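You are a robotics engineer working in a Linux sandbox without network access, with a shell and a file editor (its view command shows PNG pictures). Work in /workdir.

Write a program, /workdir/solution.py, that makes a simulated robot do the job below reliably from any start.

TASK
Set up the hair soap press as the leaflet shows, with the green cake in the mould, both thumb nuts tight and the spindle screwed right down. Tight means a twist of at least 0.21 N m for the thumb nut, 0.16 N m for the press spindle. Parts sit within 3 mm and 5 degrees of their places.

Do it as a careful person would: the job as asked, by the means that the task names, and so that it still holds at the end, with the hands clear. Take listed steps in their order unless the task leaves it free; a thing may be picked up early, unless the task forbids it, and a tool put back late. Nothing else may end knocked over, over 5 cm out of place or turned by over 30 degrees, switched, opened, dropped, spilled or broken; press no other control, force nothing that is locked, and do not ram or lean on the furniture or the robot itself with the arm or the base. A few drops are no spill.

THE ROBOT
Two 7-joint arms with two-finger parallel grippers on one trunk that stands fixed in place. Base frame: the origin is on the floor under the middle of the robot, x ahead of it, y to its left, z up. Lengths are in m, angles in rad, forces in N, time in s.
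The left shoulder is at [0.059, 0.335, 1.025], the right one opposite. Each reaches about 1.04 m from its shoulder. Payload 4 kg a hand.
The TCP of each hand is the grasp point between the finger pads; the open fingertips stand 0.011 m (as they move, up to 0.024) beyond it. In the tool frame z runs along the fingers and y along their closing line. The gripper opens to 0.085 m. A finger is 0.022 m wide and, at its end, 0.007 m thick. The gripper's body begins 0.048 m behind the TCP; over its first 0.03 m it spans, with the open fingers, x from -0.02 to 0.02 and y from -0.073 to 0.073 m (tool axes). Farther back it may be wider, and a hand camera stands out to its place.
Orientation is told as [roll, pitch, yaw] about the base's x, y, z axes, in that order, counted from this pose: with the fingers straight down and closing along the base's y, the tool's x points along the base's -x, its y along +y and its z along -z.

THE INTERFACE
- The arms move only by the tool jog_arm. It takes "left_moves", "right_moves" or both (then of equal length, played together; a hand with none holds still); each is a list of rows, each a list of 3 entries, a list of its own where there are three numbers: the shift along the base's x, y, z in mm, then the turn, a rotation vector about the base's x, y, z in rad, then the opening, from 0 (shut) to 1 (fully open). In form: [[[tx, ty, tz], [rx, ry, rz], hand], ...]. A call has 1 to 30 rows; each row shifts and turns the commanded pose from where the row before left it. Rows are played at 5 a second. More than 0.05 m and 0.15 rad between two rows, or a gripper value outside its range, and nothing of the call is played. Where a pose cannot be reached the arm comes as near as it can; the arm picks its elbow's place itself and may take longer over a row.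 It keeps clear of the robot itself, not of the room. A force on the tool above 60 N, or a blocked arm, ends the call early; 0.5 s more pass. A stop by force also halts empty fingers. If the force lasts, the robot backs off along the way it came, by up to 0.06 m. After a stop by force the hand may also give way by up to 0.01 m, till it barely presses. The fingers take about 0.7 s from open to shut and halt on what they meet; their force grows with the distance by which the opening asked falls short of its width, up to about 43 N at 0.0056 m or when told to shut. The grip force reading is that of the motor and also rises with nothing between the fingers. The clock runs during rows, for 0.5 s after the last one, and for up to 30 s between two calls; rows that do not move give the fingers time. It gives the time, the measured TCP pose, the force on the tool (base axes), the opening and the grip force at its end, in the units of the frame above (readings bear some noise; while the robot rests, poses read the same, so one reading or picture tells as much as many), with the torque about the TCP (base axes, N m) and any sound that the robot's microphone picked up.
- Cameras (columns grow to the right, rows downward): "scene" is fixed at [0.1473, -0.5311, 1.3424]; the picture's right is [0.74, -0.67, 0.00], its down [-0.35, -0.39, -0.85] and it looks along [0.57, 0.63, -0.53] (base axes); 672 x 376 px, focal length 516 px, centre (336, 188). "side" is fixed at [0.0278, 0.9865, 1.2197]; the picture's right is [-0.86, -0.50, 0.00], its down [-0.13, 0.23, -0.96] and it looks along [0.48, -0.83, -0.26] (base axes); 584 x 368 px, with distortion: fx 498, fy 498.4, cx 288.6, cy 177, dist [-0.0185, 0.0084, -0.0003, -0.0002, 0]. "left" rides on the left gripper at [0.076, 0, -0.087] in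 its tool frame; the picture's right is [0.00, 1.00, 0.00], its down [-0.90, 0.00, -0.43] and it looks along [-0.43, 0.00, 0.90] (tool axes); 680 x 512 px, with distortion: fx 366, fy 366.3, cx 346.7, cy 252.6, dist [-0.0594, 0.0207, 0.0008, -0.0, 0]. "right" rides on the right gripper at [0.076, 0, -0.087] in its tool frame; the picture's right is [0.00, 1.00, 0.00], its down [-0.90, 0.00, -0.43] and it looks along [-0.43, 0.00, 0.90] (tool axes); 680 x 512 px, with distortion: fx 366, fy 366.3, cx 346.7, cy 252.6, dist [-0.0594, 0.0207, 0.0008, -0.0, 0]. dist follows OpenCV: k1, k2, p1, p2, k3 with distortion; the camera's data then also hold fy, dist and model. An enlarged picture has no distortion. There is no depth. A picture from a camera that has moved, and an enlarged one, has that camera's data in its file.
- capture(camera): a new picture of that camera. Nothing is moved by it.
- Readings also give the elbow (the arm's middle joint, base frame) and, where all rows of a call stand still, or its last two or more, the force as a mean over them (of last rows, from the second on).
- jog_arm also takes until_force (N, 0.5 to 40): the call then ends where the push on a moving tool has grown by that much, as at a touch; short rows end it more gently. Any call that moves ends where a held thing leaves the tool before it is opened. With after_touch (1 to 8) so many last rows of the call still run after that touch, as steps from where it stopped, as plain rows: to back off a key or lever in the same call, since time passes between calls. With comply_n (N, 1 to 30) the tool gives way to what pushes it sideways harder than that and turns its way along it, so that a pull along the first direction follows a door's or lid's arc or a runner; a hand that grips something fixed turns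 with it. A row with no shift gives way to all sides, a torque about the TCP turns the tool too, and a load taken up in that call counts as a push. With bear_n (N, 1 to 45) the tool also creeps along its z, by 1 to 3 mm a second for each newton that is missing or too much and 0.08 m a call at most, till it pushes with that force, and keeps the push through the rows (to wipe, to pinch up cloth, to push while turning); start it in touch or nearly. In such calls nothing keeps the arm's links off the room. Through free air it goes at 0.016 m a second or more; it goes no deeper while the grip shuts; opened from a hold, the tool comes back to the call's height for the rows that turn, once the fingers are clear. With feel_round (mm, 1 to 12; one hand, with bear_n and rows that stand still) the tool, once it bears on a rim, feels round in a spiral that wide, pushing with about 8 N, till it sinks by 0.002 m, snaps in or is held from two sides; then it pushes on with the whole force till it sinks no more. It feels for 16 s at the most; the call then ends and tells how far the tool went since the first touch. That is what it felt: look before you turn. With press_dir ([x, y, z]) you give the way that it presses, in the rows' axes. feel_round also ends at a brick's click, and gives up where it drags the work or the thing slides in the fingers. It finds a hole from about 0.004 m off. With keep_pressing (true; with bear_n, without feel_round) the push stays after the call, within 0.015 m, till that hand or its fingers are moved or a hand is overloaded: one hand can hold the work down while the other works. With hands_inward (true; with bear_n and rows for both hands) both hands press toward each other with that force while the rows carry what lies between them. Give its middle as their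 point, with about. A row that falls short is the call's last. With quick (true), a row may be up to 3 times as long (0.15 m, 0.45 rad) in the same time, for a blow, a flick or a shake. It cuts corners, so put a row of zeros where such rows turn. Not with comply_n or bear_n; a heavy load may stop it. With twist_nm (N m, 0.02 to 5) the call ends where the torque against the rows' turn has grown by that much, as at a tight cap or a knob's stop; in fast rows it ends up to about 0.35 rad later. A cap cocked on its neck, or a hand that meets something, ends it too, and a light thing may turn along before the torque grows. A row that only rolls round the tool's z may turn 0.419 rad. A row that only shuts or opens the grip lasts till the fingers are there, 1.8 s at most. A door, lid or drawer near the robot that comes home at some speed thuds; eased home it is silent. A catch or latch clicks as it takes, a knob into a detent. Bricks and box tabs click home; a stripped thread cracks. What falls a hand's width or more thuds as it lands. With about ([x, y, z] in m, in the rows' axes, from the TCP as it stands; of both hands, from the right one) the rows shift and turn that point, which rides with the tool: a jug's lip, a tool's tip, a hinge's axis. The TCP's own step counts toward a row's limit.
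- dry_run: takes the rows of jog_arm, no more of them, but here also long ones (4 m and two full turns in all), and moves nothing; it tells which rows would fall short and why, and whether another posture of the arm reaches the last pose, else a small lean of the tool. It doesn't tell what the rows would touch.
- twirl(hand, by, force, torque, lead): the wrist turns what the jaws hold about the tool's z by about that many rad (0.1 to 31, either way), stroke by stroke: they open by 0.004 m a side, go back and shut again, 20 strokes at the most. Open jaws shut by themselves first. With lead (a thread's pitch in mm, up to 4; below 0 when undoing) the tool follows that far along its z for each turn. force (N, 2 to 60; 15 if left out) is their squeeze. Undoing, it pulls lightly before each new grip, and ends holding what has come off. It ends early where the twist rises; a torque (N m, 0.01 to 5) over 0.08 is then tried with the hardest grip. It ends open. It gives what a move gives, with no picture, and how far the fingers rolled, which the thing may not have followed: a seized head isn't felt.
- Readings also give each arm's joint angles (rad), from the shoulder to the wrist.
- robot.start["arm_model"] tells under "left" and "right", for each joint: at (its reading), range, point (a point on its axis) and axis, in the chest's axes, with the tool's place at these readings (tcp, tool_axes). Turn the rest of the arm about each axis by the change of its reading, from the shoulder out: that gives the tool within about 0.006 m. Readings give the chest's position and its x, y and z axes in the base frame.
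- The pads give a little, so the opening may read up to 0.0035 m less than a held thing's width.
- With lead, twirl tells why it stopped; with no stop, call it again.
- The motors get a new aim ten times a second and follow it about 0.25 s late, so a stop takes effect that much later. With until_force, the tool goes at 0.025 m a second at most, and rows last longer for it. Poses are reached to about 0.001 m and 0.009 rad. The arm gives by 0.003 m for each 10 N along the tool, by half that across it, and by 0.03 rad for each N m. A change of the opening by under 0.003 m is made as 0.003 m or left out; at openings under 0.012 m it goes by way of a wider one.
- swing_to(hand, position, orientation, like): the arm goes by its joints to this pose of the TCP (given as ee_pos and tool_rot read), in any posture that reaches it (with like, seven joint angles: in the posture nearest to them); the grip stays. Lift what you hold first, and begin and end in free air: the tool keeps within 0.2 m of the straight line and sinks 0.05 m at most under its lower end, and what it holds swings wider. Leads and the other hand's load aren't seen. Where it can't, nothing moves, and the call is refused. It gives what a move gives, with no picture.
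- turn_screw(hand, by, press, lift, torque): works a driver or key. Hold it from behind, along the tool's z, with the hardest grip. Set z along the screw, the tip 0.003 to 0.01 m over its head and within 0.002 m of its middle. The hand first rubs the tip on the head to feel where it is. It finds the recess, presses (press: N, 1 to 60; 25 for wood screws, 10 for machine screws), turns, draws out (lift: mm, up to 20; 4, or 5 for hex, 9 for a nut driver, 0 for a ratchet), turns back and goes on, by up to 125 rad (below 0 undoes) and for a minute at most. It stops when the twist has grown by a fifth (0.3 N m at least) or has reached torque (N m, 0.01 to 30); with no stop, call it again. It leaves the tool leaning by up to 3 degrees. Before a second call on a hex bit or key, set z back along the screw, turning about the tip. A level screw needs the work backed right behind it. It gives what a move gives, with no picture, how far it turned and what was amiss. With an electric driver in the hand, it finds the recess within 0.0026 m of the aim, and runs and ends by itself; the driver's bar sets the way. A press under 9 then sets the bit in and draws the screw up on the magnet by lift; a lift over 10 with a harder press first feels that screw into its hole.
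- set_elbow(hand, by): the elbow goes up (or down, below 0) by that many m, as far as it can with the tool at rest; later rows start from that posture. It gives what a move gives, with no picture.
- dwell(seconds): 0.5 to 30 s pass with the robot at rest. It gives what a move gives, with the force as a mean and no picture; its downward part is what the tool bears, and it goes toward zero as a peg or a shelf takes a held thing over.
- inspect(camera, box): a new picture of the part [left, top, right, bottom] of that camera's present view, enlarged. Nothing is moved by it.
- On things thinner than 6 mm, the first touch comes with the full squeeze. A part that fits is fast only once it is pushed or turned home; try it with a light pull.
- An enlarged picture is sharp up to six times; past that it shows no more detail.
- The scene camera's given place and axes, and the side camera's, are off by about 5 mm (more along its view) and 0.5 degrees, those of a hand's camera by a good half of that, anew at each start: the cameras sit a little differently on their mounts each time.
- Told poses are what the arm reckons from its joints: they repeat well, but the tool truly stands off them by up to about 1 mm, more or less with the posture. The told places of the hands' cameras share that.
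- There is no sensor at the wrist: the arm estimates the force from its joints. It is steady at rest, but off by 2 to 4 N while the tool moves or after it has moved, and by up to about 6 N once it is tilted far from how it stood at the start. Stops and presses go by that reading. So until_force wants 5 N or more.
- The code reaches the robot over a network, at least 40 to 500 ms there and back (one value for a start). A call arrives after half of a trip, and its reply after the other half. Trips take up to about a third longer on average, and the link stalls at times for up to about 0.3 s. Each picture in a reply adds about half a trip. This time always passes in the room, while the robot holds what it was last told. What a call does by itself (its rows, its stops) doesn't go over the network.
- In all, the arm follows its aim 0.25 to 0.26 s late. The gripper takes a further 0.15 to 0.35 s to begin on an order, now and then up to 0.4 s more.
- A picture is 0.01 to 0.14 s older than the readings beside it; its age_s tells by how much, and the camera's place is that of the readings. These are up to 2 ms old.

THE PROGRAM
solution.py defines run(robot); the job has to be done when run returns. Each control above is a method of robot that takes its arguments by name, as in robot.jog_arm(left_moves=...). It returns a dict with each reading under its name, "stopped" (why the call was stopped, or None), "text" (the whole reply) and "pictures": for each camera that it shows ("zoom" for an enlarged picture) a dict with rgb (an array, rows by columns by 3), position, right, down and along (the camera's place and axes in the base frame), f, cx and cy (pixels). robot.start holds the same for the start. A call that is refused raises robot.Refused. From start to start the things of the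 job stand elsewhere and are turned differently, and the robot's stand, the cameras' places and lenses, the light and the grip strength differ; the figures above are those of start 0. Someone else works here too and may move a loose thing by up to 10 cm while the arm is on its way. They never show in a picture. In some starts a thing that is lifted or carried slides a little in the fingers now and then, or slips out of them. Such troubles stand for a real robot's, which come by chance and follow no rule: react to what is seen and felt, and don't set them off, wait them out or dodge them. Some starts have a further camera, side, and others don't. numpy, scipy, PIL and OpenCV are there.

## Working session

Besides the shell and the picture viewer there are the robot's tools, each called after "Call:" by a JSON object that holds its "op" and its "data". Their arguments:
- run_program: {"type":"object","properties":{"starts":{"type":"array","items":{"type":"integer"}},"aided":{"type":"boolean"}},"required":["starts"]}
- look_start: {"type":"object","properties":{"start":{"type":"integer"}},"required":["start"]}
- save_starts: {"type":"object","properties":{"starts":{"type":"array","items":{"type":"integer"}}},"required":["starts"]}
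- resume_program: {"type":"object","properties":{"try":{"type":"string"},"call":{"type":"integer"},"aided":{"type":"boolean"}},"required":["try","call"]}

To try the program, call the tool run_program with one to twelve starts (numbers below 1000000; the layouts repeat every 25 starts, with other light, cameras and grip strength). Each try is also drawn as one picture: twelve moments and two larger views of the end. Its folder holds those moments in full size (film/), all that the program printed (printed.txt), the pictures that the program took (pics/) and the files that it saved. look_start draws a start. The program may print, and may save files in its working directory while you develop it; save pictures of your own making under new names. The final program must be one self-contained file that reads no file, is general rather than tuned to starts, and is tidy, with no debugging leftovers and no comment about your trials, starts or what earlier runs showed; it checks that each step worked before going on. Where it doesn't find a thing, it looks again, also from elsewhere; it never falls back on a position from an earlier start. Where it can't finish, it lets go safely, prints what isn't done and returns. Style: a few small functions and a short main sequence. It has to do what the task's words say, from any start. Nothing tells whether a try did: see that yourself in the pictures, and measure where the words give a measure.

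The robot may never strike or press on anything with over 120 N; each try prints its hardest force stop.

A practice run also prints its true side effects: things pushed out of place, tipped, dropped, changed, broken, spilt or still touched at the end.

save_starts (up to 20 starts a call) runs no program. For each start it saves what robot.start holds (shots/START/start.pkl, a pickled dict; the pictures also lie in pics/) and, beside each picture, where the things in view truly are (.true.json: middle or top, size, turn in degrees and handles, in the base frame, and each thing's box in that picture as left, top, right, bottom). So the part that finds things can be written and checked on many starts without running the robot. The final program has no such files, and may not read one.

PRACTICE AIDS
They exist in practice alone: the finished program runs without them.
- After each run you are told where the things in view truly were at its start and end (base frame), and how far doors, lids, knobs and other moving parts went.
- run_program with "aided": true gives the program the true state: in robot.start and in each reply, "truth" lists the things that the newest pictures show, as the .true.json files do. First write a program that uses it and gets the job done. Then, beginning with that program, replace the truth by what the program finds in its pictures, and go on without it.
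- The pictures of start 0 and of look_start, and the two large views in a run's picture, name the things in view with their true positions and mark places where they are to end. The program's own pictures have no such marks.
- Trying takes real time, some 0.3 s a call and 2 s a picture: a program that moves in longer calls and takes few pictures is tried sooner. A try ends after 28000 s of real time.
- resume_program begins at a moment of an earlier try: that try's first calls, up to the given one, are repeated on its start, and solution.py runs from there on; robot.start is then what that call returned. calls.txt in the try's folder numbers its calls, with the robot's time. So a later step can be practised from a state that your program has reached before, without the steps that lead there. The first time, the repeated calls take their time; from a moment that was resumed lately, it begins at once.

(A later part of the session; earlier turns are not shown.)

```bash
cd /workdir && cat src/d_arm.py src/e_plan.py
```

```text
# ---------------------------------------------------------------- the arms

WIDEST, HAND_LENGTH, WRIST_REACH = 0.085, 0.3095, 0.727
CAMERA = Pose((0.076, 0, -0.087), turn(y=-25.5 * DEG) @ turn(z=90 * DEG))
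TOOL_AT_ZERO = np.diag([-1.0, 1.0, -1.0])
EASY_POSTURE = [-0.3, 0.6, -0.6, 1.5, 0.4, 1.2, 0.0]


def skin(low, high, step):
    points = grid(*(np.linspace(a, b, int((b - a) / step) + 2) for a, b in zip(low, high)))
    return points[((points == low) | (points == high)).any(1)]


@lru_cache(None)
def hand_points(opening):
    """Points on the outside of the hand, in the tool frame."""
    inner, tip = opening / 2 / MM, fingertip(opening) / MM
    half = np.vstack([skin((-11, inner, tip - 32), (11, inner + 7.5, tip), 4),
                      skin((-14, inner, -50), (14, inner + 22, tip - 32), 8),
                      skin((-20, 0, -90), (20, 73, -48), 8), skin((-55, 0, -125), (38, 38, -85), 10),
                      skin((38, 0, -125), (100, 17, -78), 10), skin((-45, 0, -175), (85, 45, -125), 20),
                      skin((-50, 0, -330), (50, 50, -175), 30)])
    return np.vstack([half, half * (1, -1, 1)]) * MM


def aimed(point, distance, heading, lean):
    """The tool pose whose camera looks at the point from that distance."""
    R = hand_axes(heading, lean)
    return Pose(point - R @ (CAMERA @ (UP * distance)), R)


class Arm:
    """One arm with its tool pose as read and as commanded (aim), its camera and its load (posed in the tool frame)."""

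    def __init__(self, robot, side):
        self.robot, self.side = robot, side
        self.sign = 1 if side == "left" else -1
        chest = Pose(robot.start["chest position"], np.transpose(robot.start["chest axes"]))
        self.shoulder = chest @ robot.start["arm_model"][side]["point"][1]
        self.mount, self.opening, self.load = Pose(), WIDEST, None
        self.read(robot.start)
        self.aim = self.tool

    def read(self, reply):
        """Takes in the readings, and tells whether the call was stopped."""
        position, angles, self.width, self.force, self.torque = (
            np.array(reply[f"{self.side}_{name}"]) for name in ("ee_pos", "tool_rot", "grip_width", "force", "torque"))
        self.tool = Pose(position, Rotation.from_euler("xyz", angles).as_matrix() @ TOOL_AT_ZERO)
        return bool(reply.get("stopped"))

    def bearing(self, point):
        return np.arctan2(*(point - self.shoulder)[1::-1])

    def spare_reach(self, tool):
        return WRIST_REACH - norm(tool.p - HAND_LENGTH * tool.axis - self.shoulder)

    def unfold(self, tool):
        """Position, swing from straight down and twist from the outward bearing: in these terms paths are straight."""
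        swing = np.cross(-UP, tool.axis) / np.sinc(np.arccos(np.clip(-tool.axis[2], -0.99, 1)) / np.pi)
        return np.r_[tool.p, swing[:2], wrap(Pose(R=turn(*-swing) @ tool.R).yaw - self.bearing(tool.p))]

    def between(self, start, end, step):
        a, b = self.unfold(start), self.unfold(end)
        turning = norm((b - a)[3:5]) + abs(b - a)[5] + 2 * norm((b - a)[:2])
        return [Pose(k[:3], turn(*k[3:5]) @ hand_axes(k[5] + self.bearing(k[:3]), 0))
                for k in np.linspace(a, b, int(max(norm((b - a)[:3]) / step, turning / 0.135)) + 2)[1:]]

    def play(self, poses, **stops):
        """Goes through the poses, and tells whether something stopped the hand."""
        rows = [[((b.p - a.p) / MM).tolist(), rotation_between(a.R, b.R).tolist(), self.opening / WIDEST]
                for a, b in zip([self.aim] + poses, poses)]
        stopped = any(self.read(self.robot.jog_arm(**{f"{self.side}_moves": rows[first:first + 30]}, **stops))
                      for first in range(0, len(rows), 30))
        self.aim = self.tool if stopped else poses[-1]
        return stopped

    def follow(self, poses, **stops):
        """Goes through the poses in free air, and sees that it arrives."""
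        watch(self, poses)  # dev
        if self.play(poses + poses[-1:], **stops):
            raise Trouble(f"the {self.side} arm was stopped on its way")
        shift, twist = self.tool.p - self.aim.p, rotation_between(self.aim.R, self.tool.R)
        if norm(shift) > 0.005 or norm(twist) > 3 * DEG:
            self.aim = self.tool
            raise Trouble(f"the {self.side} arm fell short")
        self.aim = Pose(self.aim.p + 0.3 * shift, turn(*0.3 * twist) @ self.aim.R)

    def move(self, *goals, step=0.035, **stops):
        self.follow([pose for a, b in zip((self.aim,) + goals, goals) for pose in self.between(a, b, step)], **stops)

    def lower(self, height, force):
        """Lowers the tool slowly to that height, and tells whether it met something."""
        return self.play(self.between(self.aim, self.aim + UP * (height - self.aim.p[2]), 0.002), until_force=force)

    def grip(self, opening):
        self.opening = float(min(opening, WIDEST))
        self.play([self.aim] * 3)

    def raised(self, tool, ceiling):
        """The pose lifted till the hand and its load are above the ceiling."""
        points = np.vstack([hand_points(0.04), self.load.points]) if self.load else hand_points(0.04)
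        return tool + UP * max(0.0, ceiling - (tool @ points)[:, 2].min())

    def travel(self, goal, ceiling):
        """Goes up above the ceiling, across, and carefully down to the goal."""
        top, end = self.raised(self.aim, ceiling), self.raised(goal, ceiling)
        self.move(top, *(self.raised(pose, ceiling) for pose in self.between(top, end, 0.03)))
        if end.p[2] > goal.p[2] + MM:
            self.move(goal, step=0.005, until_force=8)

    def swing(self, goal, ceiling):
        """Goes to a pose high over the bench, ending in an easy posture."""
        self.opening = WIDEST
        self.move(self.raised(self.aim, ceiling + 0.06))
        angles = Rotation.from_matrix(goal.R @ TOOL_AT_ZERO).as_euler("xyz")
        try:
            self.read(self.robot.swing_to(hand=self.side, position=goal.p.tolist(), orientation=angles.tolist(),
                                          like=EASY_POSTURE))
            self.aim = self.tool
        except self.robot.Refused:
            self.travel(goal, ceiling)

    def view(self, box):
        picture = self.robot.inspect(camera=self.side, box=[int(k) for k in box])["pictures"]["zoom"]
        return View(picture, self.mount)

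    def look(self, point, radius, at_load=False):
        """An enlarged picture of what lies within the radius of the point."""
        x, y, z = (self.tool @ CAMERA @ self.mount).inv @ point
        centre = np.clip((345, 253) + 360 * np.array([x, y]) / z, (60, 45), (620, 467))
        half = max(45, 366 * radius / z) * np.array([4 / 3, 1])
        view = self.view([*np.maximum(centre - half, 0), *np.minimum(centre + half, (680, 512))])
        view.block_out_hand(self.tool, self.width)
        if self.load and not at_load:
            view.block_out(self.tool @ self.load.pose @ (1.05 * self.load.shape.points))
        return view

    def calibrate(self):
        """Finds how the camera sits on the hand, from how it shows the open fingers."""
        self.mount = Pose()
        views = [self.view(box) for box in ((110, 300, 290, 440), (410, 300, 590, 440))]
        camera, middle = views[0].camera, self.tool @ PADS.middle
        score, seen = best(locate(views, PADS, middle + camera.axis * depth, [self.tool.R], (6 * MM,) * 3, 1.5 * MM)
                           for depth in (-7 * MM, 0, 7 * MM))
        note("calibrated", self.side, score)  # dev
        if score > 0.6:
            self.mount = camera.inv @ self.tool @ seen.inv @ camera
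        return views, self.tool


# ---------------------------------------------------------------- choosing a grip

PLAY, STANDOFF = 0.012, 0.035


class Grip:
    """A way to hold a part, such that a point on the pads (across, back from the tip) is at (x, z) of the part."""

    def __init__(self, width, lean, pad, at, flipped=False, dislike=0.0):
        self.width, self.dislike = width * MM, dislike + lean / 50 + 0.5 * flipped
        R = hand_axes(0, lean * DEG)
        self.pose = Pose(np.array([at[0], 0, at[1]]) * MM - R @ (pad[0] * MM, 0, fingertip(self.width) - pad[1] * MM),
                         R @ turn(z=np.pi * flipped))


def flank_grips(width, lowest):
    """Grips on an upright flank, with the fingers' lower corner at the height `lowest`."""
    return [Grip(width, lean, (-11, 0), (11 * (lean / 45 - 1), lowest)) for lean in (0, 12, 24, 36, 48)]


GRIPS = {
    DIE: flank_grips(49, 9.5), RING: flank_grips(58, 22), CAKE: flank_grips(45, 12), PISTON: flank_grips(22, 18.5),
    BRIDGE: flank_grips(32, 2.5), NUT: flank_grips(28, 2.5),
    SPINDLE: flank_grips(42, 38)
    + [Grip(42, lean, (0, 7), (0, 46), flipped) for lean in range(30, 91, 10) for flipped in (False, True)]
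    + [Grip(22, lean, (0, 5), (0, 23.5), flipped, 1.5) for lean in (75, 90) for flipped in (False, True)],
}


def awkwardness(arm, tool, width, things, ceiling):
    """How hard it is to bring the hand to this pose and away again; infinite where it cannot be done."""
    spare = min(arm.spare_reach(tool), arm.spare_reach(arm.raised(tool, ceiling)))
    twist = abs(arm.unfold(tool)[5])
    if spare < 0 or twist > 150 * DEG:
        return np.inf
    shut, wide = tool @ hand_points(width), tool @ hand_points(width + PLAY)
    if any(thing.gaps(shut).min() < 0.3 * MM for thing in things):
        return np.inf
    swept = np.vstack([wide + UP * 0.004 - tool.axis * back for back in (0, STANDOFF / 2, STANDOFF)])
    room = min(thing.gaps(swept).min() for thing in things)
    return 3 * max(0, 1 - room / 0.006) + max(0, 1 - spare / 0.03) + (twist / 2.2) ** 2 if room > MM else np.inf


def easiest(bench, arm, part, hold, width):
    """The (awkwardness, tool pose) of the best way round to hold the part so (tool pose in the part's frame)."""
    things, ceiling = bench.near(part), bench.ceiling + part.shape.height / 2
    tools = [part.pose @ Pose(R=spin) @ hold for spin in yaws(2 if part.shape is BRIDGE else 36, 2 * np.pi)]
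    return min(((awkwardness(arm, tool, width, things, ceiling), tool) for tool in tools), key=lambda way: way[0])


def plan_carry(bench, arms, part, seated):
    """The arm, the grip and the tool pose with which the part is best taken so as to be seated."""
    ways = []
    for arm, grip in product(arms, GRIPS[part.shape]):
        taking, tool = easiest(bench, arm, part, grip.pose, grip.width)
        if taking < np.inf:
            ways.append((taking + easiest(bench, arm, seated, grip.pose, grip.width)[0] + grip.dislike, arm, grip, tool))
    cost, *way = min(ways + [(np.inf,)], key=lambda way: way[0])
    if cost == np.inf:
        raise Trouble(f"no grip reaches both the {part.shape.name} and its place")
    note(f"plan {part.shape.name} cost {cost:.2f} {way[0].side} grip {GRIPS[part.shape].index(way[1])} lean {(np.pi-way[1].pose.tilt)/DEG:.0f}", way[0].unfold(way[2])[3:] / DEG)  # dev
    return way


def plan_strokes(bench, part, home):
    """The arm, the grip and the widest run of headings (from, to) for turning the part down to its home."""
    things, ways = bench.near(part), []
    for arm, grip in product(bench.arms, GRIPS[part.shape][:5]):
        headings = arm.bearing(home.p) + np.arange(-80, 81, 10) * DEG
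        tools = [Pose(home.p, turn(z=heading)) @ grip.pose for heading in headings]
        easy = [awkwardness(arm, tool, grip.width, things, bench.ceiling) < 2 for tool in tools]
        ways += [(headings[b] - headings[a] - 0.5 * grip.dislike, arm, grip, (headings[b], headings[a]))
                 for a, b in combinations(range(len(easy)), 2) if all(easy[a:b + 1])]
    if not ways:
        raise Trouble(f"there is no room to turn the {part.shape.name}")
    note("strokes", best(ways)[1].side, "lean %.0f" % (180 - best(ways)[2].pose.tilt / DEG), np.array(best(ways)[3]) / DEG)  # dev
    return best(ways)[1:]
```

```bash
cd /workdir && cat src/f_bench.py src/g_job.py
```

```text
# ---------------------------------------------------------------- the bench

TABLE_TOP = 0.745
LOOSE = (BRIDGE, DIE, PISTON, CAKE, RING, NUT, NUT, CARTON, BAR, STAND, SPINDLE)
LOOKOUTS = (((0.45, 0.2, 45), (0.60, 0.17, 25.5)), ((0.52, 0.33, 35), (0.70, 0.15, 20)))


class Bench:
    """The robot's arms, and what is known of the furniture, the loose things and the press with its seated parts."""

    def __init__(self, robot):
        self.arms = [Arm(robot, side) for side in ("left", "right")]
        self.furniture, self.loose, self.press, self.surveys = [], [], [], 0

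    @property
    def ceiling(self):
        """A height that clears all that stands on the board."""
        return max((thing.points[:, 2].max() for thing in self.loose + self.press), default=0.9) + 0.018

    def near(self, part):
        return [thing for thing in self.furniture + self.loose + self.press
                if thing is not part and thing.gaps(part.middle[None])[0] < 0.2]

    def park(self, arm):
        pose = Pose((0.52, arm.sign * 0.5, 1.03), hand_axes(arm.sign * 20 * DEG, 0))
        if norm(arm.tool.p - pose.p) > 0.02:
            arm.swing(pose, self.ceiling)

    def overview(self, arm, x, y, lean):
        R = hand_axes(0, lean * DEG)
        arm.swing(Pose((x, arm.sign * y, 1.13) - R @ CAMERA.p, R), self.ceiling)
        view = arm.view((10, 8, 670, 504))
        view.block_out_hand(arm.tool, arm.width)
        return view

    def find(self, views, shape):
        """The best fit (score, pose) of the shape on the board or beside it, where nothing else is known to be."""
        board = self.furniture[0]
        places = board.pose @ grid(np.arange(-0.28, 0.1, 0.003), np.arange(-0.48, 0.48, 0.003), [0.0045])
        for other in self.furniture[2:] + [thing for thing in self.loose if thing.shape is not STAND]:
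            places = places[other.gaps(places + UP * 0.008) > 0.006]
        for base in self.press[:1] * (shape is not BASE):
            places[base.gaps(places + UP * 0.008) < 0] += UP * 0.014
        if shape.mark is not None:
            marks = [(Shape("mark", [circle(shape.mark[0] / MM, 0)]), Pose(UP * (shape.mark[1] + 0.003)))]
        else:
            marks, places = [(shape, Pose(R=R)) for R in shape.turns[::3]], places[::3]
        rise, depth, step = (0.032, 0.024, 6 * MM) if shape is SPINDLE else (shape.middle[2], 0.004, 4 * MM)
        return best(locate(views, shape, place + UP * rise, shape.turns, (0.012, 0.012, depth), step, 4)
                    for place in likely_places(views, shape, marks, places, 3))

    def survey(self):
        """Looks over the bench with both hands, each time from elsewhere, and finds all things anew."""
        views = [self.overview(arm, *lookout) for lookout in LOOKOUTS[self.surveys % 2] for arm in self.arms]
        self.surveys, self.loose = self.surveys + 1, []
        keep("survey", views)  # dev
        if not self.furniture:
            board = locate(views, BOARD, np.array([0.78, 0, 0.75]), BOARD.turns, (0.06, 0.25, 0), 8 * MM)[1]
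            board.p[2] = TABLE_TOP
            self.furniture = [Thing(BOARD, board), Thing(TABLE, Pose((0.94, 0, TABLE_TOP - TABLE.height))),
                              Thing(LEAFLET, board @ Pose((0.065, 0, 0), turn(y=15 * DEG)) @ Pose((0.06, 0, 0)))]
        if not (self.press and self.follow_press(views)):
            score, pose = self.find(views, BASE)
            log("survey", Thing(BASE, pose), score)  # dev
            self.press = self.press or [Thing(BASE, pose)]
            self.move_press(pose @ Pose(R=turn(z=np.pi * (pose.R[:, 0] @ self.press[0].pose.R[:, 0] < 0))))
        for view, part in product(views, self.press[1:]):
            view.screens, view.fields = [], {}
            view.block_out(part.points)
        missing = list(LOOSE)
        for part in self.press[1:]:
            missing.remove(part.shape)
        for shape in missing:
            score, pose = self.find(views, shape)
            log("survey", Thing(shape, pose), score)  # dev
            if score > (0.15 if shape is SPINDLE else 0.35):
                self.loose.append(Thing(shape, pose))

    def close_views(self, arm, point, radius, sides=((12, 24), (-8, 0))):
        """Pictures of the point from several sides (turned aside, leaning more; in degrees)."""
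        self.park(self.arms[arm is self.arms[0]])
        lean, views = np.interp(norm((point - arm.shoulder)[:2]), (0.5, 0.8, 1.0), (0, 28, 50)), []
        for aside, more in sides:
            heading = arm.bearing(point) + arm.sign * aside * DEG
            tool = aimed(point, max(0.25, 2.6 * radius), heading, (lean + more) * DEG)
            arm.travel(arm.raised(tool, self.ceiling), self.ceiling)
            views.append(arm.look(point, radius))
        return views

    def calibrate(self, arm, finger_views, tool):
        """Corrects the camera's mount once more, by the press base."""
        base = self.press[0]
        views = self.close_views(arm, base.pose @ (0, 0, 0.05), 0.105, ((45, 12), (0, 24), (0, 0), (-45, 12)))
        score, pose = settle(views, BASE, base.pose, 4 * MM)
        log("calibrate", Thing(BASE, pose), score)  # dev
        if score > 0.3:
            arm.mount, base.pose = refine_mount(finger_views, tool, views, pose, arm.mount)
            log("calibrated", base, agreement(views, BASE, base.pose)[0])  # dev
            keep("calib", views)  # dev

    def measure(self, arm, part):
        """Looks closely at a loose part, and corrects its pose and those of its neighbours."""
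        shape, spread = part.shape, 0.028 if part.shape is SPINDLE else 0.012
        views = self.close_views(arm, part.middle, shape.radius + spread + 0.008)
        score, part.pose = locate(views, shape, part.middle, [part.pose.R, *shape.turns], (spread, spread, 0.012), 4 * MM)
        log("measure", part, score)  # dev
        show(views[1], part)  # dev
        if score < 0.3:
            raise Trouble(f"the {shape.name} is not where it was")
        for other in self.loose:
            if other is not part and other.gaps(part.middle[None])[0] < 0.05:
                score, pose = settle(views, other.shape, other.pose)
                log("  neighbour", Thing(other.shape, pose), score)  # dev
                other.pose = pose if score > 0.4 else other.pose

    def move_press(self, pose):
        shift = pose @ self.press[0].pose.inv
        for part in self.press:
            part.pose = shift @ part.pose

    def follow_press(self, views):
        """Corrects the poses of the press and its parts, and tells whether it is still about where it was."""
        for view in views:
            view.screens = self.press[1:]
        score, pose = settle(views, BASE, self.press[0].pose, 4 * MM)
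        log("base", Thing(BASE, pose), score, self.press[0])  # dev
        if score > 0.2:
            self.move_press(pose)
        return score > 0.2

    def measure_press(self, arm):
        views = self.close_views(arm, self.press[0].pose @ (0, 0, 0.05), 0.105)
        keep("press", views)  # dev
        if not self.follow_press(views):
            show(views[1], self.press[0])  # dev
            raise Trouble("the press is not where it was")
        return views


# ---------------------------------------------------------------- the job

# A part is centred at x (mm) of the one it goes on. Heights of its underside, in mm over the base's: where it first
# enters, where the hand lets go, where it then rests, and where it ends. A thread has a pitch (mm) and a twist (N m).
Step = namedtuple("Step", "shape on x enters let_go rests ends pitch twist", defaults=(0, 0))
STEPS = (Step(DIE, BASE, 0, 14, 9, 9, 9),
         Step(RING, DIE, 0, 27, 17, 17, 17),
         Step(CAKE, RING, 0, 61, 49.5, 27, 27),
         Step(PISTON, RING, 0, 61, 49, 49, 49),
         Step(BRIDGE, BASE, 0, 108, 85, 85, 85),
         Step(NUT, BASE, POST, 108, 106.5, 106.5, 99, 1.25, 0.21),
         Step(NUT, BASE, -POST, 108, 106.5, 106.5, 99, 1.25, 0.21),
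         Step(SPINDLE, BRIDGE, 0, 99, 92, 92, 81.5, 2, 0.16))


def seat(bench, step, height):
    """The step's part as it would sit on the press at that height."""
    base = bench.press[0].pose
    x, y, _ = next(part for part in bench.press if part.shape is step.on).pose @ (step.x * MM, 0, 0)
    return Thing(step.shape, Pose((x, y, base.p[2] + height * MM), turn(z=base.yaw)))


def measure_seat(bench, arm, step):
    """Looks at the press, and corrects the pose of the part that the step's part goes on."""
    views = bench.measure_press(arm)
    for part in bench.press[1:]:
        if part.shape is step.on:
            score, pose = settle(views, part.shape, part.pose, 2 * MM)
            log("  on", Thing(part.shape, pose), score, bench.press[0])  # dev
            if score > 0.3 and norm(pose.p - part.pose.p) < 3 * MM:
                part.pose = pose
    return views


def sight_load(arm, guess):
    """The score and the pose (tool frame) of the load as the hand's camera shows it."""
    shape = arm.load.shape
    view = arm.look(arm.tool @ arm.load.middle, shape.radius + 0.01, at_load=True)
    pose = refine([view], shape, arm.tool @ guess, 2 * MM)
    show(view, Thing(shape, pose))  # dev
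    return agreement([view], shape, pose)[0], Thing(shape, arm.tool.inv @ pose)


def pick(bench, part, step):
    """Takes the part up with the arm that does it best."""
    seated = seat(bench, step, step.let_go)
    arm = plan_carry(bench, bench.arms, part, seated)[0]
    bench.measure(arm, part)
    arm, grip, take = plan_carry(bench, [arm], part, seated)
    arm.opening = grip.width + PLAY
    arm.travel(take + -STANDOFF * take.axis, bench.ceiling)
    view = arm.look(part.middle, part.shape.radius + 0.01)
    score, pose = settle([view], part.shape, part.pose, 2 * MM)
    log("again", Thing(part.shape, pose), score)  # dev
    show(view, Thing(part.shape, pose))  # dev
    if score < 0.2 or view.aside(part.middle, pose @ part.shape.middle) > 3 * MM:
        raise Trouble(f"the {part.shape.name} has been moved")
    arm.move(take, step=0.004, until_force=7)
    arm.grip(0)
    note("width", arm.width, "tool error", (arm.tool.p - take.p) / MM)  # dev
    if abs(arm.width - grip.width) > 0.004:
        raise Trouble(f"the fingers did not close on the {part.shape.name}")
    arm.load = Thing(part.shape, take.inv @ part.pose + (arm.tool.inv @ take.p) * (1, 0, 1))
    bench.loose.remove(part)
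    return arm, grip


def let_go(arm):
    """Opens the fingers a little, and draws them back."""
    arm.grip(arm.width + PLAY)
    arm.load = None
    arm.move(arm.aim + -STANDOFF * arm.aim.axis, step=0.008)


def insert(bench, arm, grip, step):
    """Brings the load over its place, and lowers it till it sits."""
    first = sight_load(arm, arm.load.pose)
    load_log("first", arm, *first)  # dev
    arm.move(arm.aim + UP * 0.03, step=0.008)
    measure_seat(bench, arm, step)
    cost, put = easiest(bench, arm, seat(bench, step, step.let_go), arm.load.pose.inv, grip.width)
    note("put cost %.2f" % cost, arm.unfold(put)[3:] / DEG)  # dev
    if cost == np.inf:
        raise Trouble(f"the place of the {step.shape.name} is out of reach")
    arm.travel(put + UP * (step.enters - step.let_go + 6) * MM, bench.ceiling)
    load_log("hover", arm, *sight_load(arm, first[1].pose))  # dev
    for force in (6, 12):
        touched = arm.lower(put.p[2] - force * 0.5 * MM, force)
        note("put", force, touched, (arm.tool.p - put.p) / MM, arm.force)  # dev
        if arm.tool.p[2] - put.p[2] < 2 * MM:
            break
    let_go(arm)


def confirm(bench, arm, step):
    """Sees that the part sits in its place, and counts it to the press."""
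    views = measure_seat(bench, arm, step)
    wanted = seat(bench, step, step.rests)
    turns = yaws(3, 60 * DEG) if step.shape is SPINDLE else [wanted.pose.R]
    score, pose = locate(views, step.shape, wanted.middle, turns, (0.004, 0.004, 0.008), 2 * MM)
    log("SEATED", Thing(step.shape, pose), score, bench.press[0])  # dev
    show(views[1], Thing(step.shape, pose))  # dev
    off = pose @ step.shape.middle - wanted.middle
    if score < 0.25 or norm(off[:2]) > 3.5 * MM or not -6 * MM < off[2] < 3 * MM or pose.tilt > 8 * DEG:
        raise Trouble(f"the {step.shape.name} does not sit in its place")
    bench.press.append(Thing(step.shape, wanted.pose + off * (1, 1, 0)))


def mount(bench, step):
    parts = [thing for thing in bench.loose if thing.shape is step.shape]
    if not parts:
        raise Trouble(f"the {step.shape.name} was not found")
    place = seat(bench, step, step.rests).middle
    arm, grip = pick(bench, min(parts, key=lambda part: norm(part.middle - place)), step)
    insert(bench, arm, grip, step)
    confirm(bench, arm, step)


def stroke(arm, part, grip, headings, step, home):
    """Turns the part clockwise once over the headings, and tells the twist that it holds at the end."""
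    def tool(heading):
        height = max(part.pose.p[2] - (headings[0] - heading) / (2 * np.pi) * step.pitch * MM, home.p[2])
        return Pose((*part.pose.p[:2], height), turn(z=heading)) @ grip.pose

    def twist():
        return (arm.torque + np.cross(arm.tool.p - part.middle, arm.force))[2]

    def arc(start, end, angle):
        return [tool(heading) for heading in np.linspace(start, end, int(abs(end - start) / angle) + 2)[1:]]

    def heading():
        return headings[0] + wrap((arm.aim @ grip.pose.inv).yaw - headings[0] + 1.5) - 1.5

    if abs(heading() - headings[0]) > 2 * DEG:
        arm.follow(arc(heading(), headings[0], 8 * DEG))
    arm.grip(0)
    if abs(arm.width - grip.width) > 0.004:
        raise Trouble(f"the fingers did not close on the {part.shape.name}")
    t0 = twist()  # dev
    stopped = arm.play(arc(*headings, 6 * DEG), twist_nm=0.45)
    arm.play([arm.aim] * 3)
    held, turned = twist(), headings[0] - heading()
    arm.grip(grip.width + PLAY)
    note("  stroke %.0f stop %d t0 %.2f held %.2f after %.2f => %.2f z %.1f" % (turned / DEG, stopped, t0, held, twist(), held - twist(), (part.pose.p[2] - home.p[2]) / MM), arm.force, true_height(arm, part))  # dev
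    part.pose = Pose((*part.pose.p[:2], max(part.pose.p[2] - turned / (2 * np.pi) * step.pitch * MM, home.p[2])), turn(z=-turned) @ part.pose.R)
    return held - twist()


def measure_screw(bench, arm, step, part):
    views = measure_seat(bench, arm, step)
    turns = yaws(4, 60 * DEG) if step.shape is SPINDLE else [np.eye(3)]
    score, pose = locate(views, step.shape, part.middle, turns, (0.002, 0.002, 0.006), 2 * MM)
    log("SCREW", Thing(step.shape, pose), score, bench.press[0])  # dev
    show(views[1], Thing(step.shape, pose))  # dev
    if score < 0.25:
        raise Trouble(f"the {step.shape.name} is not on its thread")
    home = seat(bench, step, step.ends).pose
    part.pose = Pose((*home.p[:2], max(home.p[2], (pose @ step.shape.middle - step.shape.middle)[2])))
    return home


def tighten(bench, step):
    part = bench.press[-1]
    arm, grip, headings = plan_strokes(bench, part, seat(bench, step, step.ends).pose)
    home, twist = measure_screw(bench, arm, step, part), 0
    for _ in range(5):
        start = Pose(part.pose.p, turn(z=headings[0])) @ grip.pose
        arm.opening = grip.width + PLAY
        arm.travel(start + -STANDOFF * start.axis, bench.ceiling)
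        arm.move(start, step=0.004, until_force=7)
        for _ in range(int(5 * np.pi / (headings[0] - headings[1])) + 1):
            twist = stroke(arm, part, grip, headings, step, home)
            if abs(twist) > step.twist + 0.08:
                break
        arm.move(arm.aim + -STANDOFF * arm.aim.axis, step=0.008)
        home = measure_screw(bench, arm, step, part)
        if abs(twist) > step.twist + 0.08 and part.pose.p[2] - home.p[2] < 2 * MM:
            return
    raise Trouble(f"the {step.shape.name} does not get tight")


def recover(bench):
    for arm in bench.arms:
        if arm.opening < WIDEST:
            let_go(arm)
    bench.survey()


def persist(bench, action, step):
    for attempt in range(4):
        try:
            return action(bench, step)
        except Trouble as trouble:
            print(f"Trying again: {trouble}.")
            if any(arm.load for arm in bench.arms): raise  # dev
            recover(bench)
    raise Trouble("gave up")


def prepare(bench):
    fingers = []
    for arm in bench.arms:
        bench.overview(arm, *LOOKOUTS[0][0])
        fingers.append(arm.calibrate())
    bench.survey()
    for arm, seen in zip(bench.arms, fingers):
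        bench.calibrate(arm, *seen)


def run(robot):
    robot = Spy(robot)  # dev
    bench = Bench(robot)
    DEV["bench"] = bench  # dev
    try:
        prepare(bench)
        for step in STEPS:
            checkpoint(bench, robot)  # dev
            persist(bench, mount, step)
            if step.pitch:
                persist(bench, tighten, step)
    except Trouble as trouble:
        print(f"Not done: {trouble}.")
        return
    for arm in bench.arms:
        bench.park(arm)
    checkpoint(bench, robot)  # dev
```

```bash
cd /workdir && cat dev/hooks.py dev/off.py dev/build.sh dev/t8.py dev/t9.py dev/t10.py dev/x5.py; ls runs/020_start8 runs/021_start8 runs/018_start8
```

```text
# ---------------------------------------------------------------- dev hooks
import pickle, time
np.set_printoptions(precision=2, suppress=True, linewidth=200)
DEV = dict(truth={}, n=0, last=None, leaf=1.0)
def note(*a):
    print(*a)
def truth_near(shape, c):
    T = DEV["truth"].get(shape.name, [])
    return min(T, key=lambda t: norm(c - t["centre"])) if T else None
def log(tag, thing, score=0, rel=None):
    s = ""
    c = thing.pose @ (UP * thing.shape.height / 2)
    t = truth_near(thing.shape, c)
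    if t:
        s = " err %s tilt %d" % (np.round((c - t["centre"]) / MM, 1), t["tilt"])
    if rel is not None:
        s += " rel %s yaw %.2f" % (np.round((rel.pose.inv @ thing.pose.p) / MM, 1), (rel.pose.inv @ thing.pose).yaw / DEG)
    print(tag, thing.shape.name, "%.2f" % score, np.round(c / MM).astype(int), "tilt %.1f" % (thing.pose.tilt / DEG) + s)
def load_log(tag, arm, score, seen):
    held = arm.load
    c = arm.tool @ held.pose @ (UP * held.shape.height / 2)
    t = truth_near(held.shape, c)
    s = " TRUE %s tilt %d vs %.1f" % (arm.tool.R.T @ (t["centre"] - c) / MM, t["tilt"], (arm.tool @ held.pose).tilt / DEG) if t else ""
    print("load", tag, "%.2f" % score, "shift", (seen.middle - held.middle) / MM, "tilt", np.cross(held.pose.axis, seen.pose.axis) / DEG, "width", arm.width, s)
def true_height(arm, part):
    return ""
def watch(arm, poses):
    b = DEV.get("bench")
    if b and b.furniture:
        pts = np.vstack([hand_points(0.04), arm.load.points]) if arm.load else hand_points(0.04)
        g = min(b.furniture[2].gaps(p @ pts).min() for p in poses[::2])
        if g < 0.015: print("   !! leaflet gap %.0f" % (g / MM))
def show(view, *things):
    im = np.clip(view.rgb * (0.6 + 0.4 * view.free[..., None]), 0, 255).astype(np.uint8)
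    for t in things:
        for a in view.outline(t.shape, t.pose)[1]:
            cv2.circle(im, tuple(int(k) for k in np.clip(np.round(a * 16), -1e6, 1e6)), 18, (255, 0, 255), -1, cv2.LINE_AA, 4)
    cv2.imwrite("v%03d_%s.jpg" % (DEV["n"], things[0].shape.name.split()[-1]), im[..., ::-1]); DEV["n"] += 1
class Spy:
    def __init__(self, robot):
        self._r = robot; self.start = robot.start; self.Refused = robot.Refused; self.calls = 0; self._note(robot.start); self.t0 = time.time()
    def _note(self, r):
        if "left_force" in r: DEV["last"] = r
        new = {}
        for t in r.get("truth", []):
            if "centre" in t: new.setdefault(t["name"], []).append(t)
        DEV["truth"].update(new)
    def __getattr__(self, name):
        f = getattr(self._r, name)
        def call(**k):
            try:
                r = f(**k)
            except self.Refused as e:
                print("   [REFUSED %s]" % name, str(e)[:300]); raise
            self.calls += 1; self._note(r)
            if r.get("stopped") and "as much as was asked" not in str(r["stopped"]): print("   [stop %d]" % self.calls, str(r["stopped"])[:250])
            for line in r["text"].split("\n"):
                if any(w in line.lower() for w in ("sound", "heard", "short", "click", "thud", "crack")) and name != "dry_run": print("   [%d %s]" % (self.calls, name), line[:250])
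            for s in ("left", "right"):
                if name in ("jog_arm", "swing_to") and (s + "_moves" in k or k.get("hand") == s):
                    j = np.array(r[s + "_joint angles"]); lim = np.array([3.054, 2.199, 3.054, 2.53, 3.054, 2.042, 3.054])
                    if (abs(j) > lim - 0.15).any() or abs(r[s + "_elbow"][1]) < 0.05 or r[s + "_elbow"][2] < 1.0 or (name == "swing_to" and DEV.get("joints")):
                        print("   [%d joints %s]" % (self.calls, s), j, "elbow", r[s + "_elbow"])
            return r
        return call
def checkpoint(bench, robot):
    print("=== checkpoint", len(bench.press), "calls", robot.calls, "time", DEV["last"]["time"], "real %.0f cpu %.0f" % (time.time() - robot.t0, time.process_time()))
    enc = lambda ts: [(t.shape.name, t.pose.p, t.pose.R) for t in ts]
    pickle.dump(dict(f=enc(bench.furniture), l=enc(bench.loose), p=enc(bench.press), arms=[(a.shoulder, a.mount.p, a.mount.R, a.opening) for a in bench.arms]), open("state%d.pkl" % len(bench.press), "wb"))
def resumed(robot, path):
    st = pickle.load(open(path, "rb"))
    if "arm_model" not in robot.start:
        robot.start["arm_model"] = {s: {"point": [0, a[0] - robot.start["chest position"]]} for s, a in zip(("left", "right"), st["arms"])}
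    robot = Spy(robot)
    bench = Bench(robot); DEV["bench"] = bench
    S = {s.name: s for s in globals().values() if isinstance(s, Shape)}
    dec = lambda ts: [Thing(S[n], Pose(p, R)) for n, p, R in ts]
    bench.furniture, bench.loose, bench.press = dec(st["f"]), dec(st["l"]), dec(st["p"])
    for a, s in zip(bench.arms, st["arms"]): a.mount = Pose(s[1], s[2]); a.opening = s[3]
    return bench, robot
def keep(tag, views):
    pickle.dump([dict(rgb=cv2.imencode(".png", np.clip(v.rgb, 0, 255).round().astype(np.uint8))[1], free=cv2.imencode(".png", v.free)[1], p=v.camera.p, R=v.camera.R, f=v.f, centre=v.centre) for v in views] + [dict(DEV["truth"])], open("k%03d_%s.pkl" % (DEV["n"], tag), "wb")); DEV["n"] += 1
import pickle,time,glob,sys
exec(''.join(l for f in sorted(glob.glob('/workdir/src/[a-g]_*.py')) for l in open(f) if not l.rstrip().endswith('# dev')))
np.set_printoptions(precision=2, suppress=True, linewidth=170)
def kept(path):
    *vs,truth=pickle.load(open(path,'rb')); out=[]
    for d in vs:
        v=View.__new__(View); v.told=v.camera=Pose(d['p'],d['R']); v.f,v.centre=d['f'],d['centre']
        v.rgb=cv2.imdecode(d['rgb'],1).astype(np.float32); v.free=cv2.imdecode(d['free'],0); v.usual=np.median(v.rgb[...,1]); v.fields={}; v.screens=[]
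        out.append(v)
    return out,truth
def draw(v,shape,pose,im=None):
    if im is None: im=np.clip(v.rgb*(0.6+0.4*v.free[...,None]),0,255).astype(np.uint8)
    for a in v.outline(shape,pose)[1]: cv2.circle(im,tuple(int(k) for k in np.clip(np.round(a*16),-1e6,1e6)),18,(255,0,255),-1,cv2.LINE_AA,4)
    return im
def save(im,path): cv2.imwrite(path,im[...,::-1])
def load(run):
    d=pickle.load(open(f'/workdir/runs/{run}/data.pkl','rb'))
    for e in d['data']:
        p=e['pic']; p['rgb']=cv2.imdecode(p['rgb'],1)
        if 'dist' in p:
            K=np.array([[p['f'],0,p['cx']-.5],[0,p['fy'],p['cy']-.5],[0,0,1]]); K2=K.copy(); K2[1,1]=p['f']
            p['rgb']=cv2.undistort(p['rgb'],K,np.array(p['dist']),None,K2)
    d['mount']={}; d['cal']={}
    for side in ('left','right'):
        E=[e for e in d['data'] if e['tag']=='finger' and e['side']==side]
        d['mount'][side]=finger_mount(E) if E else Pose()
    return d
def finger_mount(E):
    V=[View(e['pic'],Pose()) for e in E]; tool=Pose(E[0]['p'],E[0]['R']); cam=V[0].camera
    sc,seen=best(locate(V,PADS,tool@PADS.middle+cam.axis*dz,[tool.R],(6*MM,)*3,1.5*MM) for dz in (-.007,0,.007))
    return cam.inv@tool@seen.inv@cam
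def view(d,e):
    v=View(e['pic'],d['mount'][e['side']]); v.block_out_hand(Pose(e['p'],e['R']),e['w']); return v
#!/bin/bash
cd /workdir; cat src/[a-z]_*.py "$@" > solution.py; python3 -c "import ast;ast.parse(open('solution.py').read())" && wc -l solution.py
from off import *
def six(P): return np.r_[P.p/MM, Rotation.from_matrix(P.R).as_rotvec()/DEG]
def bundle(V,base,mount,level=False):
    for reach in np.geomspace(3*MM,0.4*MM,10):
        J,E=[],[]
        for v in V:
            v.camera=v.told@mount
            pts,pl,m=v.misses(BASE,base,reach)
            J.append(np.c_[-np.c_[pl@v.camera.R,np.cross(v.camera.inv@pts,pl@v.camera.R)],pl,np.cross(pts-base.p,pl)]); E.append(m)
        st=np.full(12,1e-6)
        if level: st[9:11]=1e4
        s=robust_step(np.vstack(J),np.concatenate(E),0.3*reach,st)
        mount,base=mount@Pose(s[:3],turn(*s[3:6])),Pose(base.p+s[6:9],turn(*s[9:])@base.R)
    for v in V: v.camera=v.told@mount
    return mount,base
if __name__=='__main__':
  for s in (8,1,4,7):
    d=load(f'020_start{s}'); t=d['truth']['press base'][0]
    for side in ('left','right'):
        E=[e for e in d['data'] if e['side']==side and e['tag']=='base']
        V=[view(d,e) for e in E]; base=Pose(*d['base']); m0=d['mount'][side]
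        m2=finger_mount([e for e in d['data'] if e['side']==side and e['tag']=='finger2'])
        tc=Pose(E[0]['p'],E[0]['R']).inv@V[0].told
        intool=lambda m: six(tc@m@m0.inv@tc.inv)
        print(s,side,'finger2 vs finger (tool frame)',intool(m2))
        def report(tag,m,b):
            P=[]
            for v in V:
                v.camera=v.told@m; q=refine([v],BASE,b,2*MM)
                c=b@np.array([0,0,.05]); dd=(q@np.array([0,0,.05]))-c; r=(c-v.camera.p)/norm(c-v.camera.p); dd-=r*(dd@r); P.append(dd/MM)
            print('  ',tag,'mount',intool(m),'base err',(b.p+UP*.054-t['centre'])/MM,'tilt',np.cross(UP,b.axis)[:2]/DEG,'spread %.2f'%np.sqrt((np.array(P)**2).sum(1).mean()),'score %.2f'%agreement(V,BASE,b)[0])
        b=refine(V,BASE,base,4*MM); report('finger',m0,b)
        m,b1=bundle(V,b,m0); report('free  ',m,b1)
        m,b1=bundle(V,Pose(b.p,turn(z=b.yaw)),m0,True); report('level ',m,b1)
from t8 import *
for s in (8,1,4,7):
    d=load(f'020_start{s}')
    for side in ('left','right'):
        E=[e for e in d['data'] if e['side']==side]
        T=np.array([six(Pose(e['p'],e['R']).inv@View(e['pic'],Pose()).told@CAMERA.inv) for e in E])
        print(s,side,'mean',T.mean(0),'sd',T.std(0),'max',abs(T-T.mean(0)).max(0))
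        ms=[]
        for tag in ('finger','finger2'):
            F=[dict(e) for e in E if e['tag']==tag]
            V=[View(e['pic'],Pose()) for e in F]
            for v in V: v.told=v.camera=CAMERA
            sc,seen=best(locate(V,PADS,PADS.middle+CAMERA.axis*dz,[np.eye(3)],(6*MM,)*3,1.5*MM) for dz in (-.007,0,.007))
            ms.append(seen)
        print('    fingers in camera, 2nd vs 1st',six(ms[0].inv@ms[1]))
d=load('020_start4'); E=[e for e in d['data'] if e['side']=='left' and e['tag']=='base']; V=[view(d,e) for e in E]; b=refine(V,BASE,Pose(*d['base']),4*MM)
for v,e in zip(V,E):
    q=refine([v],BASE,b,3*MM); print(six(b.inv@q),'%.2f'%agreement([v],BASE,q)[0],e['pic'].get('age_s'),e['q'])
from t8 import *
for s in (8,1,4,7):
    d=load(f'020_start{s}'); t=d['truth']['press base'][0]
    for side in ('left','right'):
        F=[View(e['pic'],Pose()) for e in d['data'] if e['side']==side and e['tag']=='finger']
        for v in F: v.told=v.camera=CAMERA
        sc,seen=best(locate(F,PADS,PADS.middle+CAMERA.axis*dz,[np.eye(3)],(6*MM,)*3,1.5*MM) for dz in (-.007,0,.007))
        cam=seen.inv@CAMERA
        E=[e for e in d['data'] if e['side']==side and e['tag']=='base']
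        print(s,side)
        for mode in 'AB':
            V=[]
            T=[Pose(e['p'],e['R']) for e in E]
            if mode=='B':
                told=[View(e['pic'],Pose()).told for e in E]
                off=Rotation.from_matrix([t_.R.T@c.R for t_,c in zip(T,told)]).mean().as_matrix()
                T=[Pose(t_.p,c.R@off.T) for t_,c in zip(T,told)]
            for e,tool in zip(E,T):
                v=View(e['pic'],Pose()); v.told=v.camera=tool@cam; v.block_out_hand(tool,e['w']); V.append(v)
            def report(tag,m,b):
                P=[]
                for v in V:
                    v.camera=v.told@m; q=refine([v],BASE,b,2*MM)
                    c=b@np.array([0,0,.05]); dd=(q@np.array([0,0,.05]))-c; r=(c-v.camera.p)/norm(c-v.camera.p); dd-=r*(dd@r); P.append(dd/MM)
                print('  ',mode,tag,'mount',six(cam@m@cam.inv),'base err',(b.p+UP*.054-t['centre'])/MM,'tilt',np.cross(UP,b.axis)[:2]/DEG,'spread %.2f'%np.sqrt((np.array(P)**2).sum(1).mean()),'score %.2f'%agreement(V,BASE,b)[0])
            b=refine(V,BASE,Pose(*d['base']),4*MM); report('finger',Pose(),b)
            if mode=='A':
                m,b1=bundle(V,b,Pose()); report('free  ',m,b1)
def run(robot):
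    bench, robot = resumed(robot, "/workdir/runs/015_start8/state1.pkl")
    arm = bench.arms[1]
    six = lambda P: np.r_[P.p / MM, Rotation.from_matrix(P.R).as_rotvec() / DEG]
    pt = np.array([0.718, -0.065, 0.80])
    for h, lean, d in ((0, 52, .27), (0, 28, .27), (40, 36, .19), (-40, 36, .27), (0, 28, .27), (0, 52, .27)):
        arm.travel(aimed(pt, d, arm.bearing(pt) + h * DEG, lean * DEG), 0.88)
        t0 = arm.tool
        for k in range(3):
            r = robot.inspect(camera="right", box=[300, 200, 400, 275])
            told = View(r["pictures"]["zoom"], Pose()).told
            if k == 0 and h == 0 and lean == 52: print(list(r.keys()))
            print(h, lean, k, "cam in tool", six(arm.tool.inv @ told @ CAMERA.inv), "tool moved", six(t0.inv @ arm.tool)[:3])
            arm.read(robot.dwell(seconds=1))
runs/018_start8:
calls.txt
film
film.png
k000_survey.pkl
k001_calib.pkl
k002_calib.pkl
k006_press.pkl
k008_press.pkl
k013_press.pkl
k015_press.pkl
k020_press.pkl
k022_press.pkl
k027_press.pkl
k029_press.pkl
k034_press.pkl
k036_press.pkl
k041_press.pkl
k043_survey.pkl
k044_survey.pkl
k045_survey.pkl
k046_survey.pkl
pics
printed.txt
solution.py
state1.pkl
state2.pkl
state3.pkl
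state4.pkl
state5.pkl
state6.pkl
v003_die.jpg
v004_die.jpg
v005_die.jpg
v007_die.jpg
v009_die.jpg
v010_ring.jpg
v011_ring.jpg
v012_ring.jpg
v014_ring.jpg
v016_ring.jpg
v017_cake.jpg
v018_cake.jpg
v019_cake.jpg
v021_cake.jpg
v023_cake.jpg
v024_piston.jpg
v025_piston.jpg
v026_piston.jpg
v028_piston.jpg
v030_piston.jpg
v031_bridge.jpg
v032_bridge.jpg
v033_bridge.jpg
v035_bridge.jpg
v037_bridge.jpg
v038_nut.jpg
v039_nut.jpg
v040_nut.jpg
v042_nut.jpg

runs/020_start8:
calls.txt
data.pkl
film
film.png
k000_survey.pkl
pics
printed.txt
solution.py

runs/021_start8:
calls.txt
film
film.png
pics
printed.txt
solution.py
```

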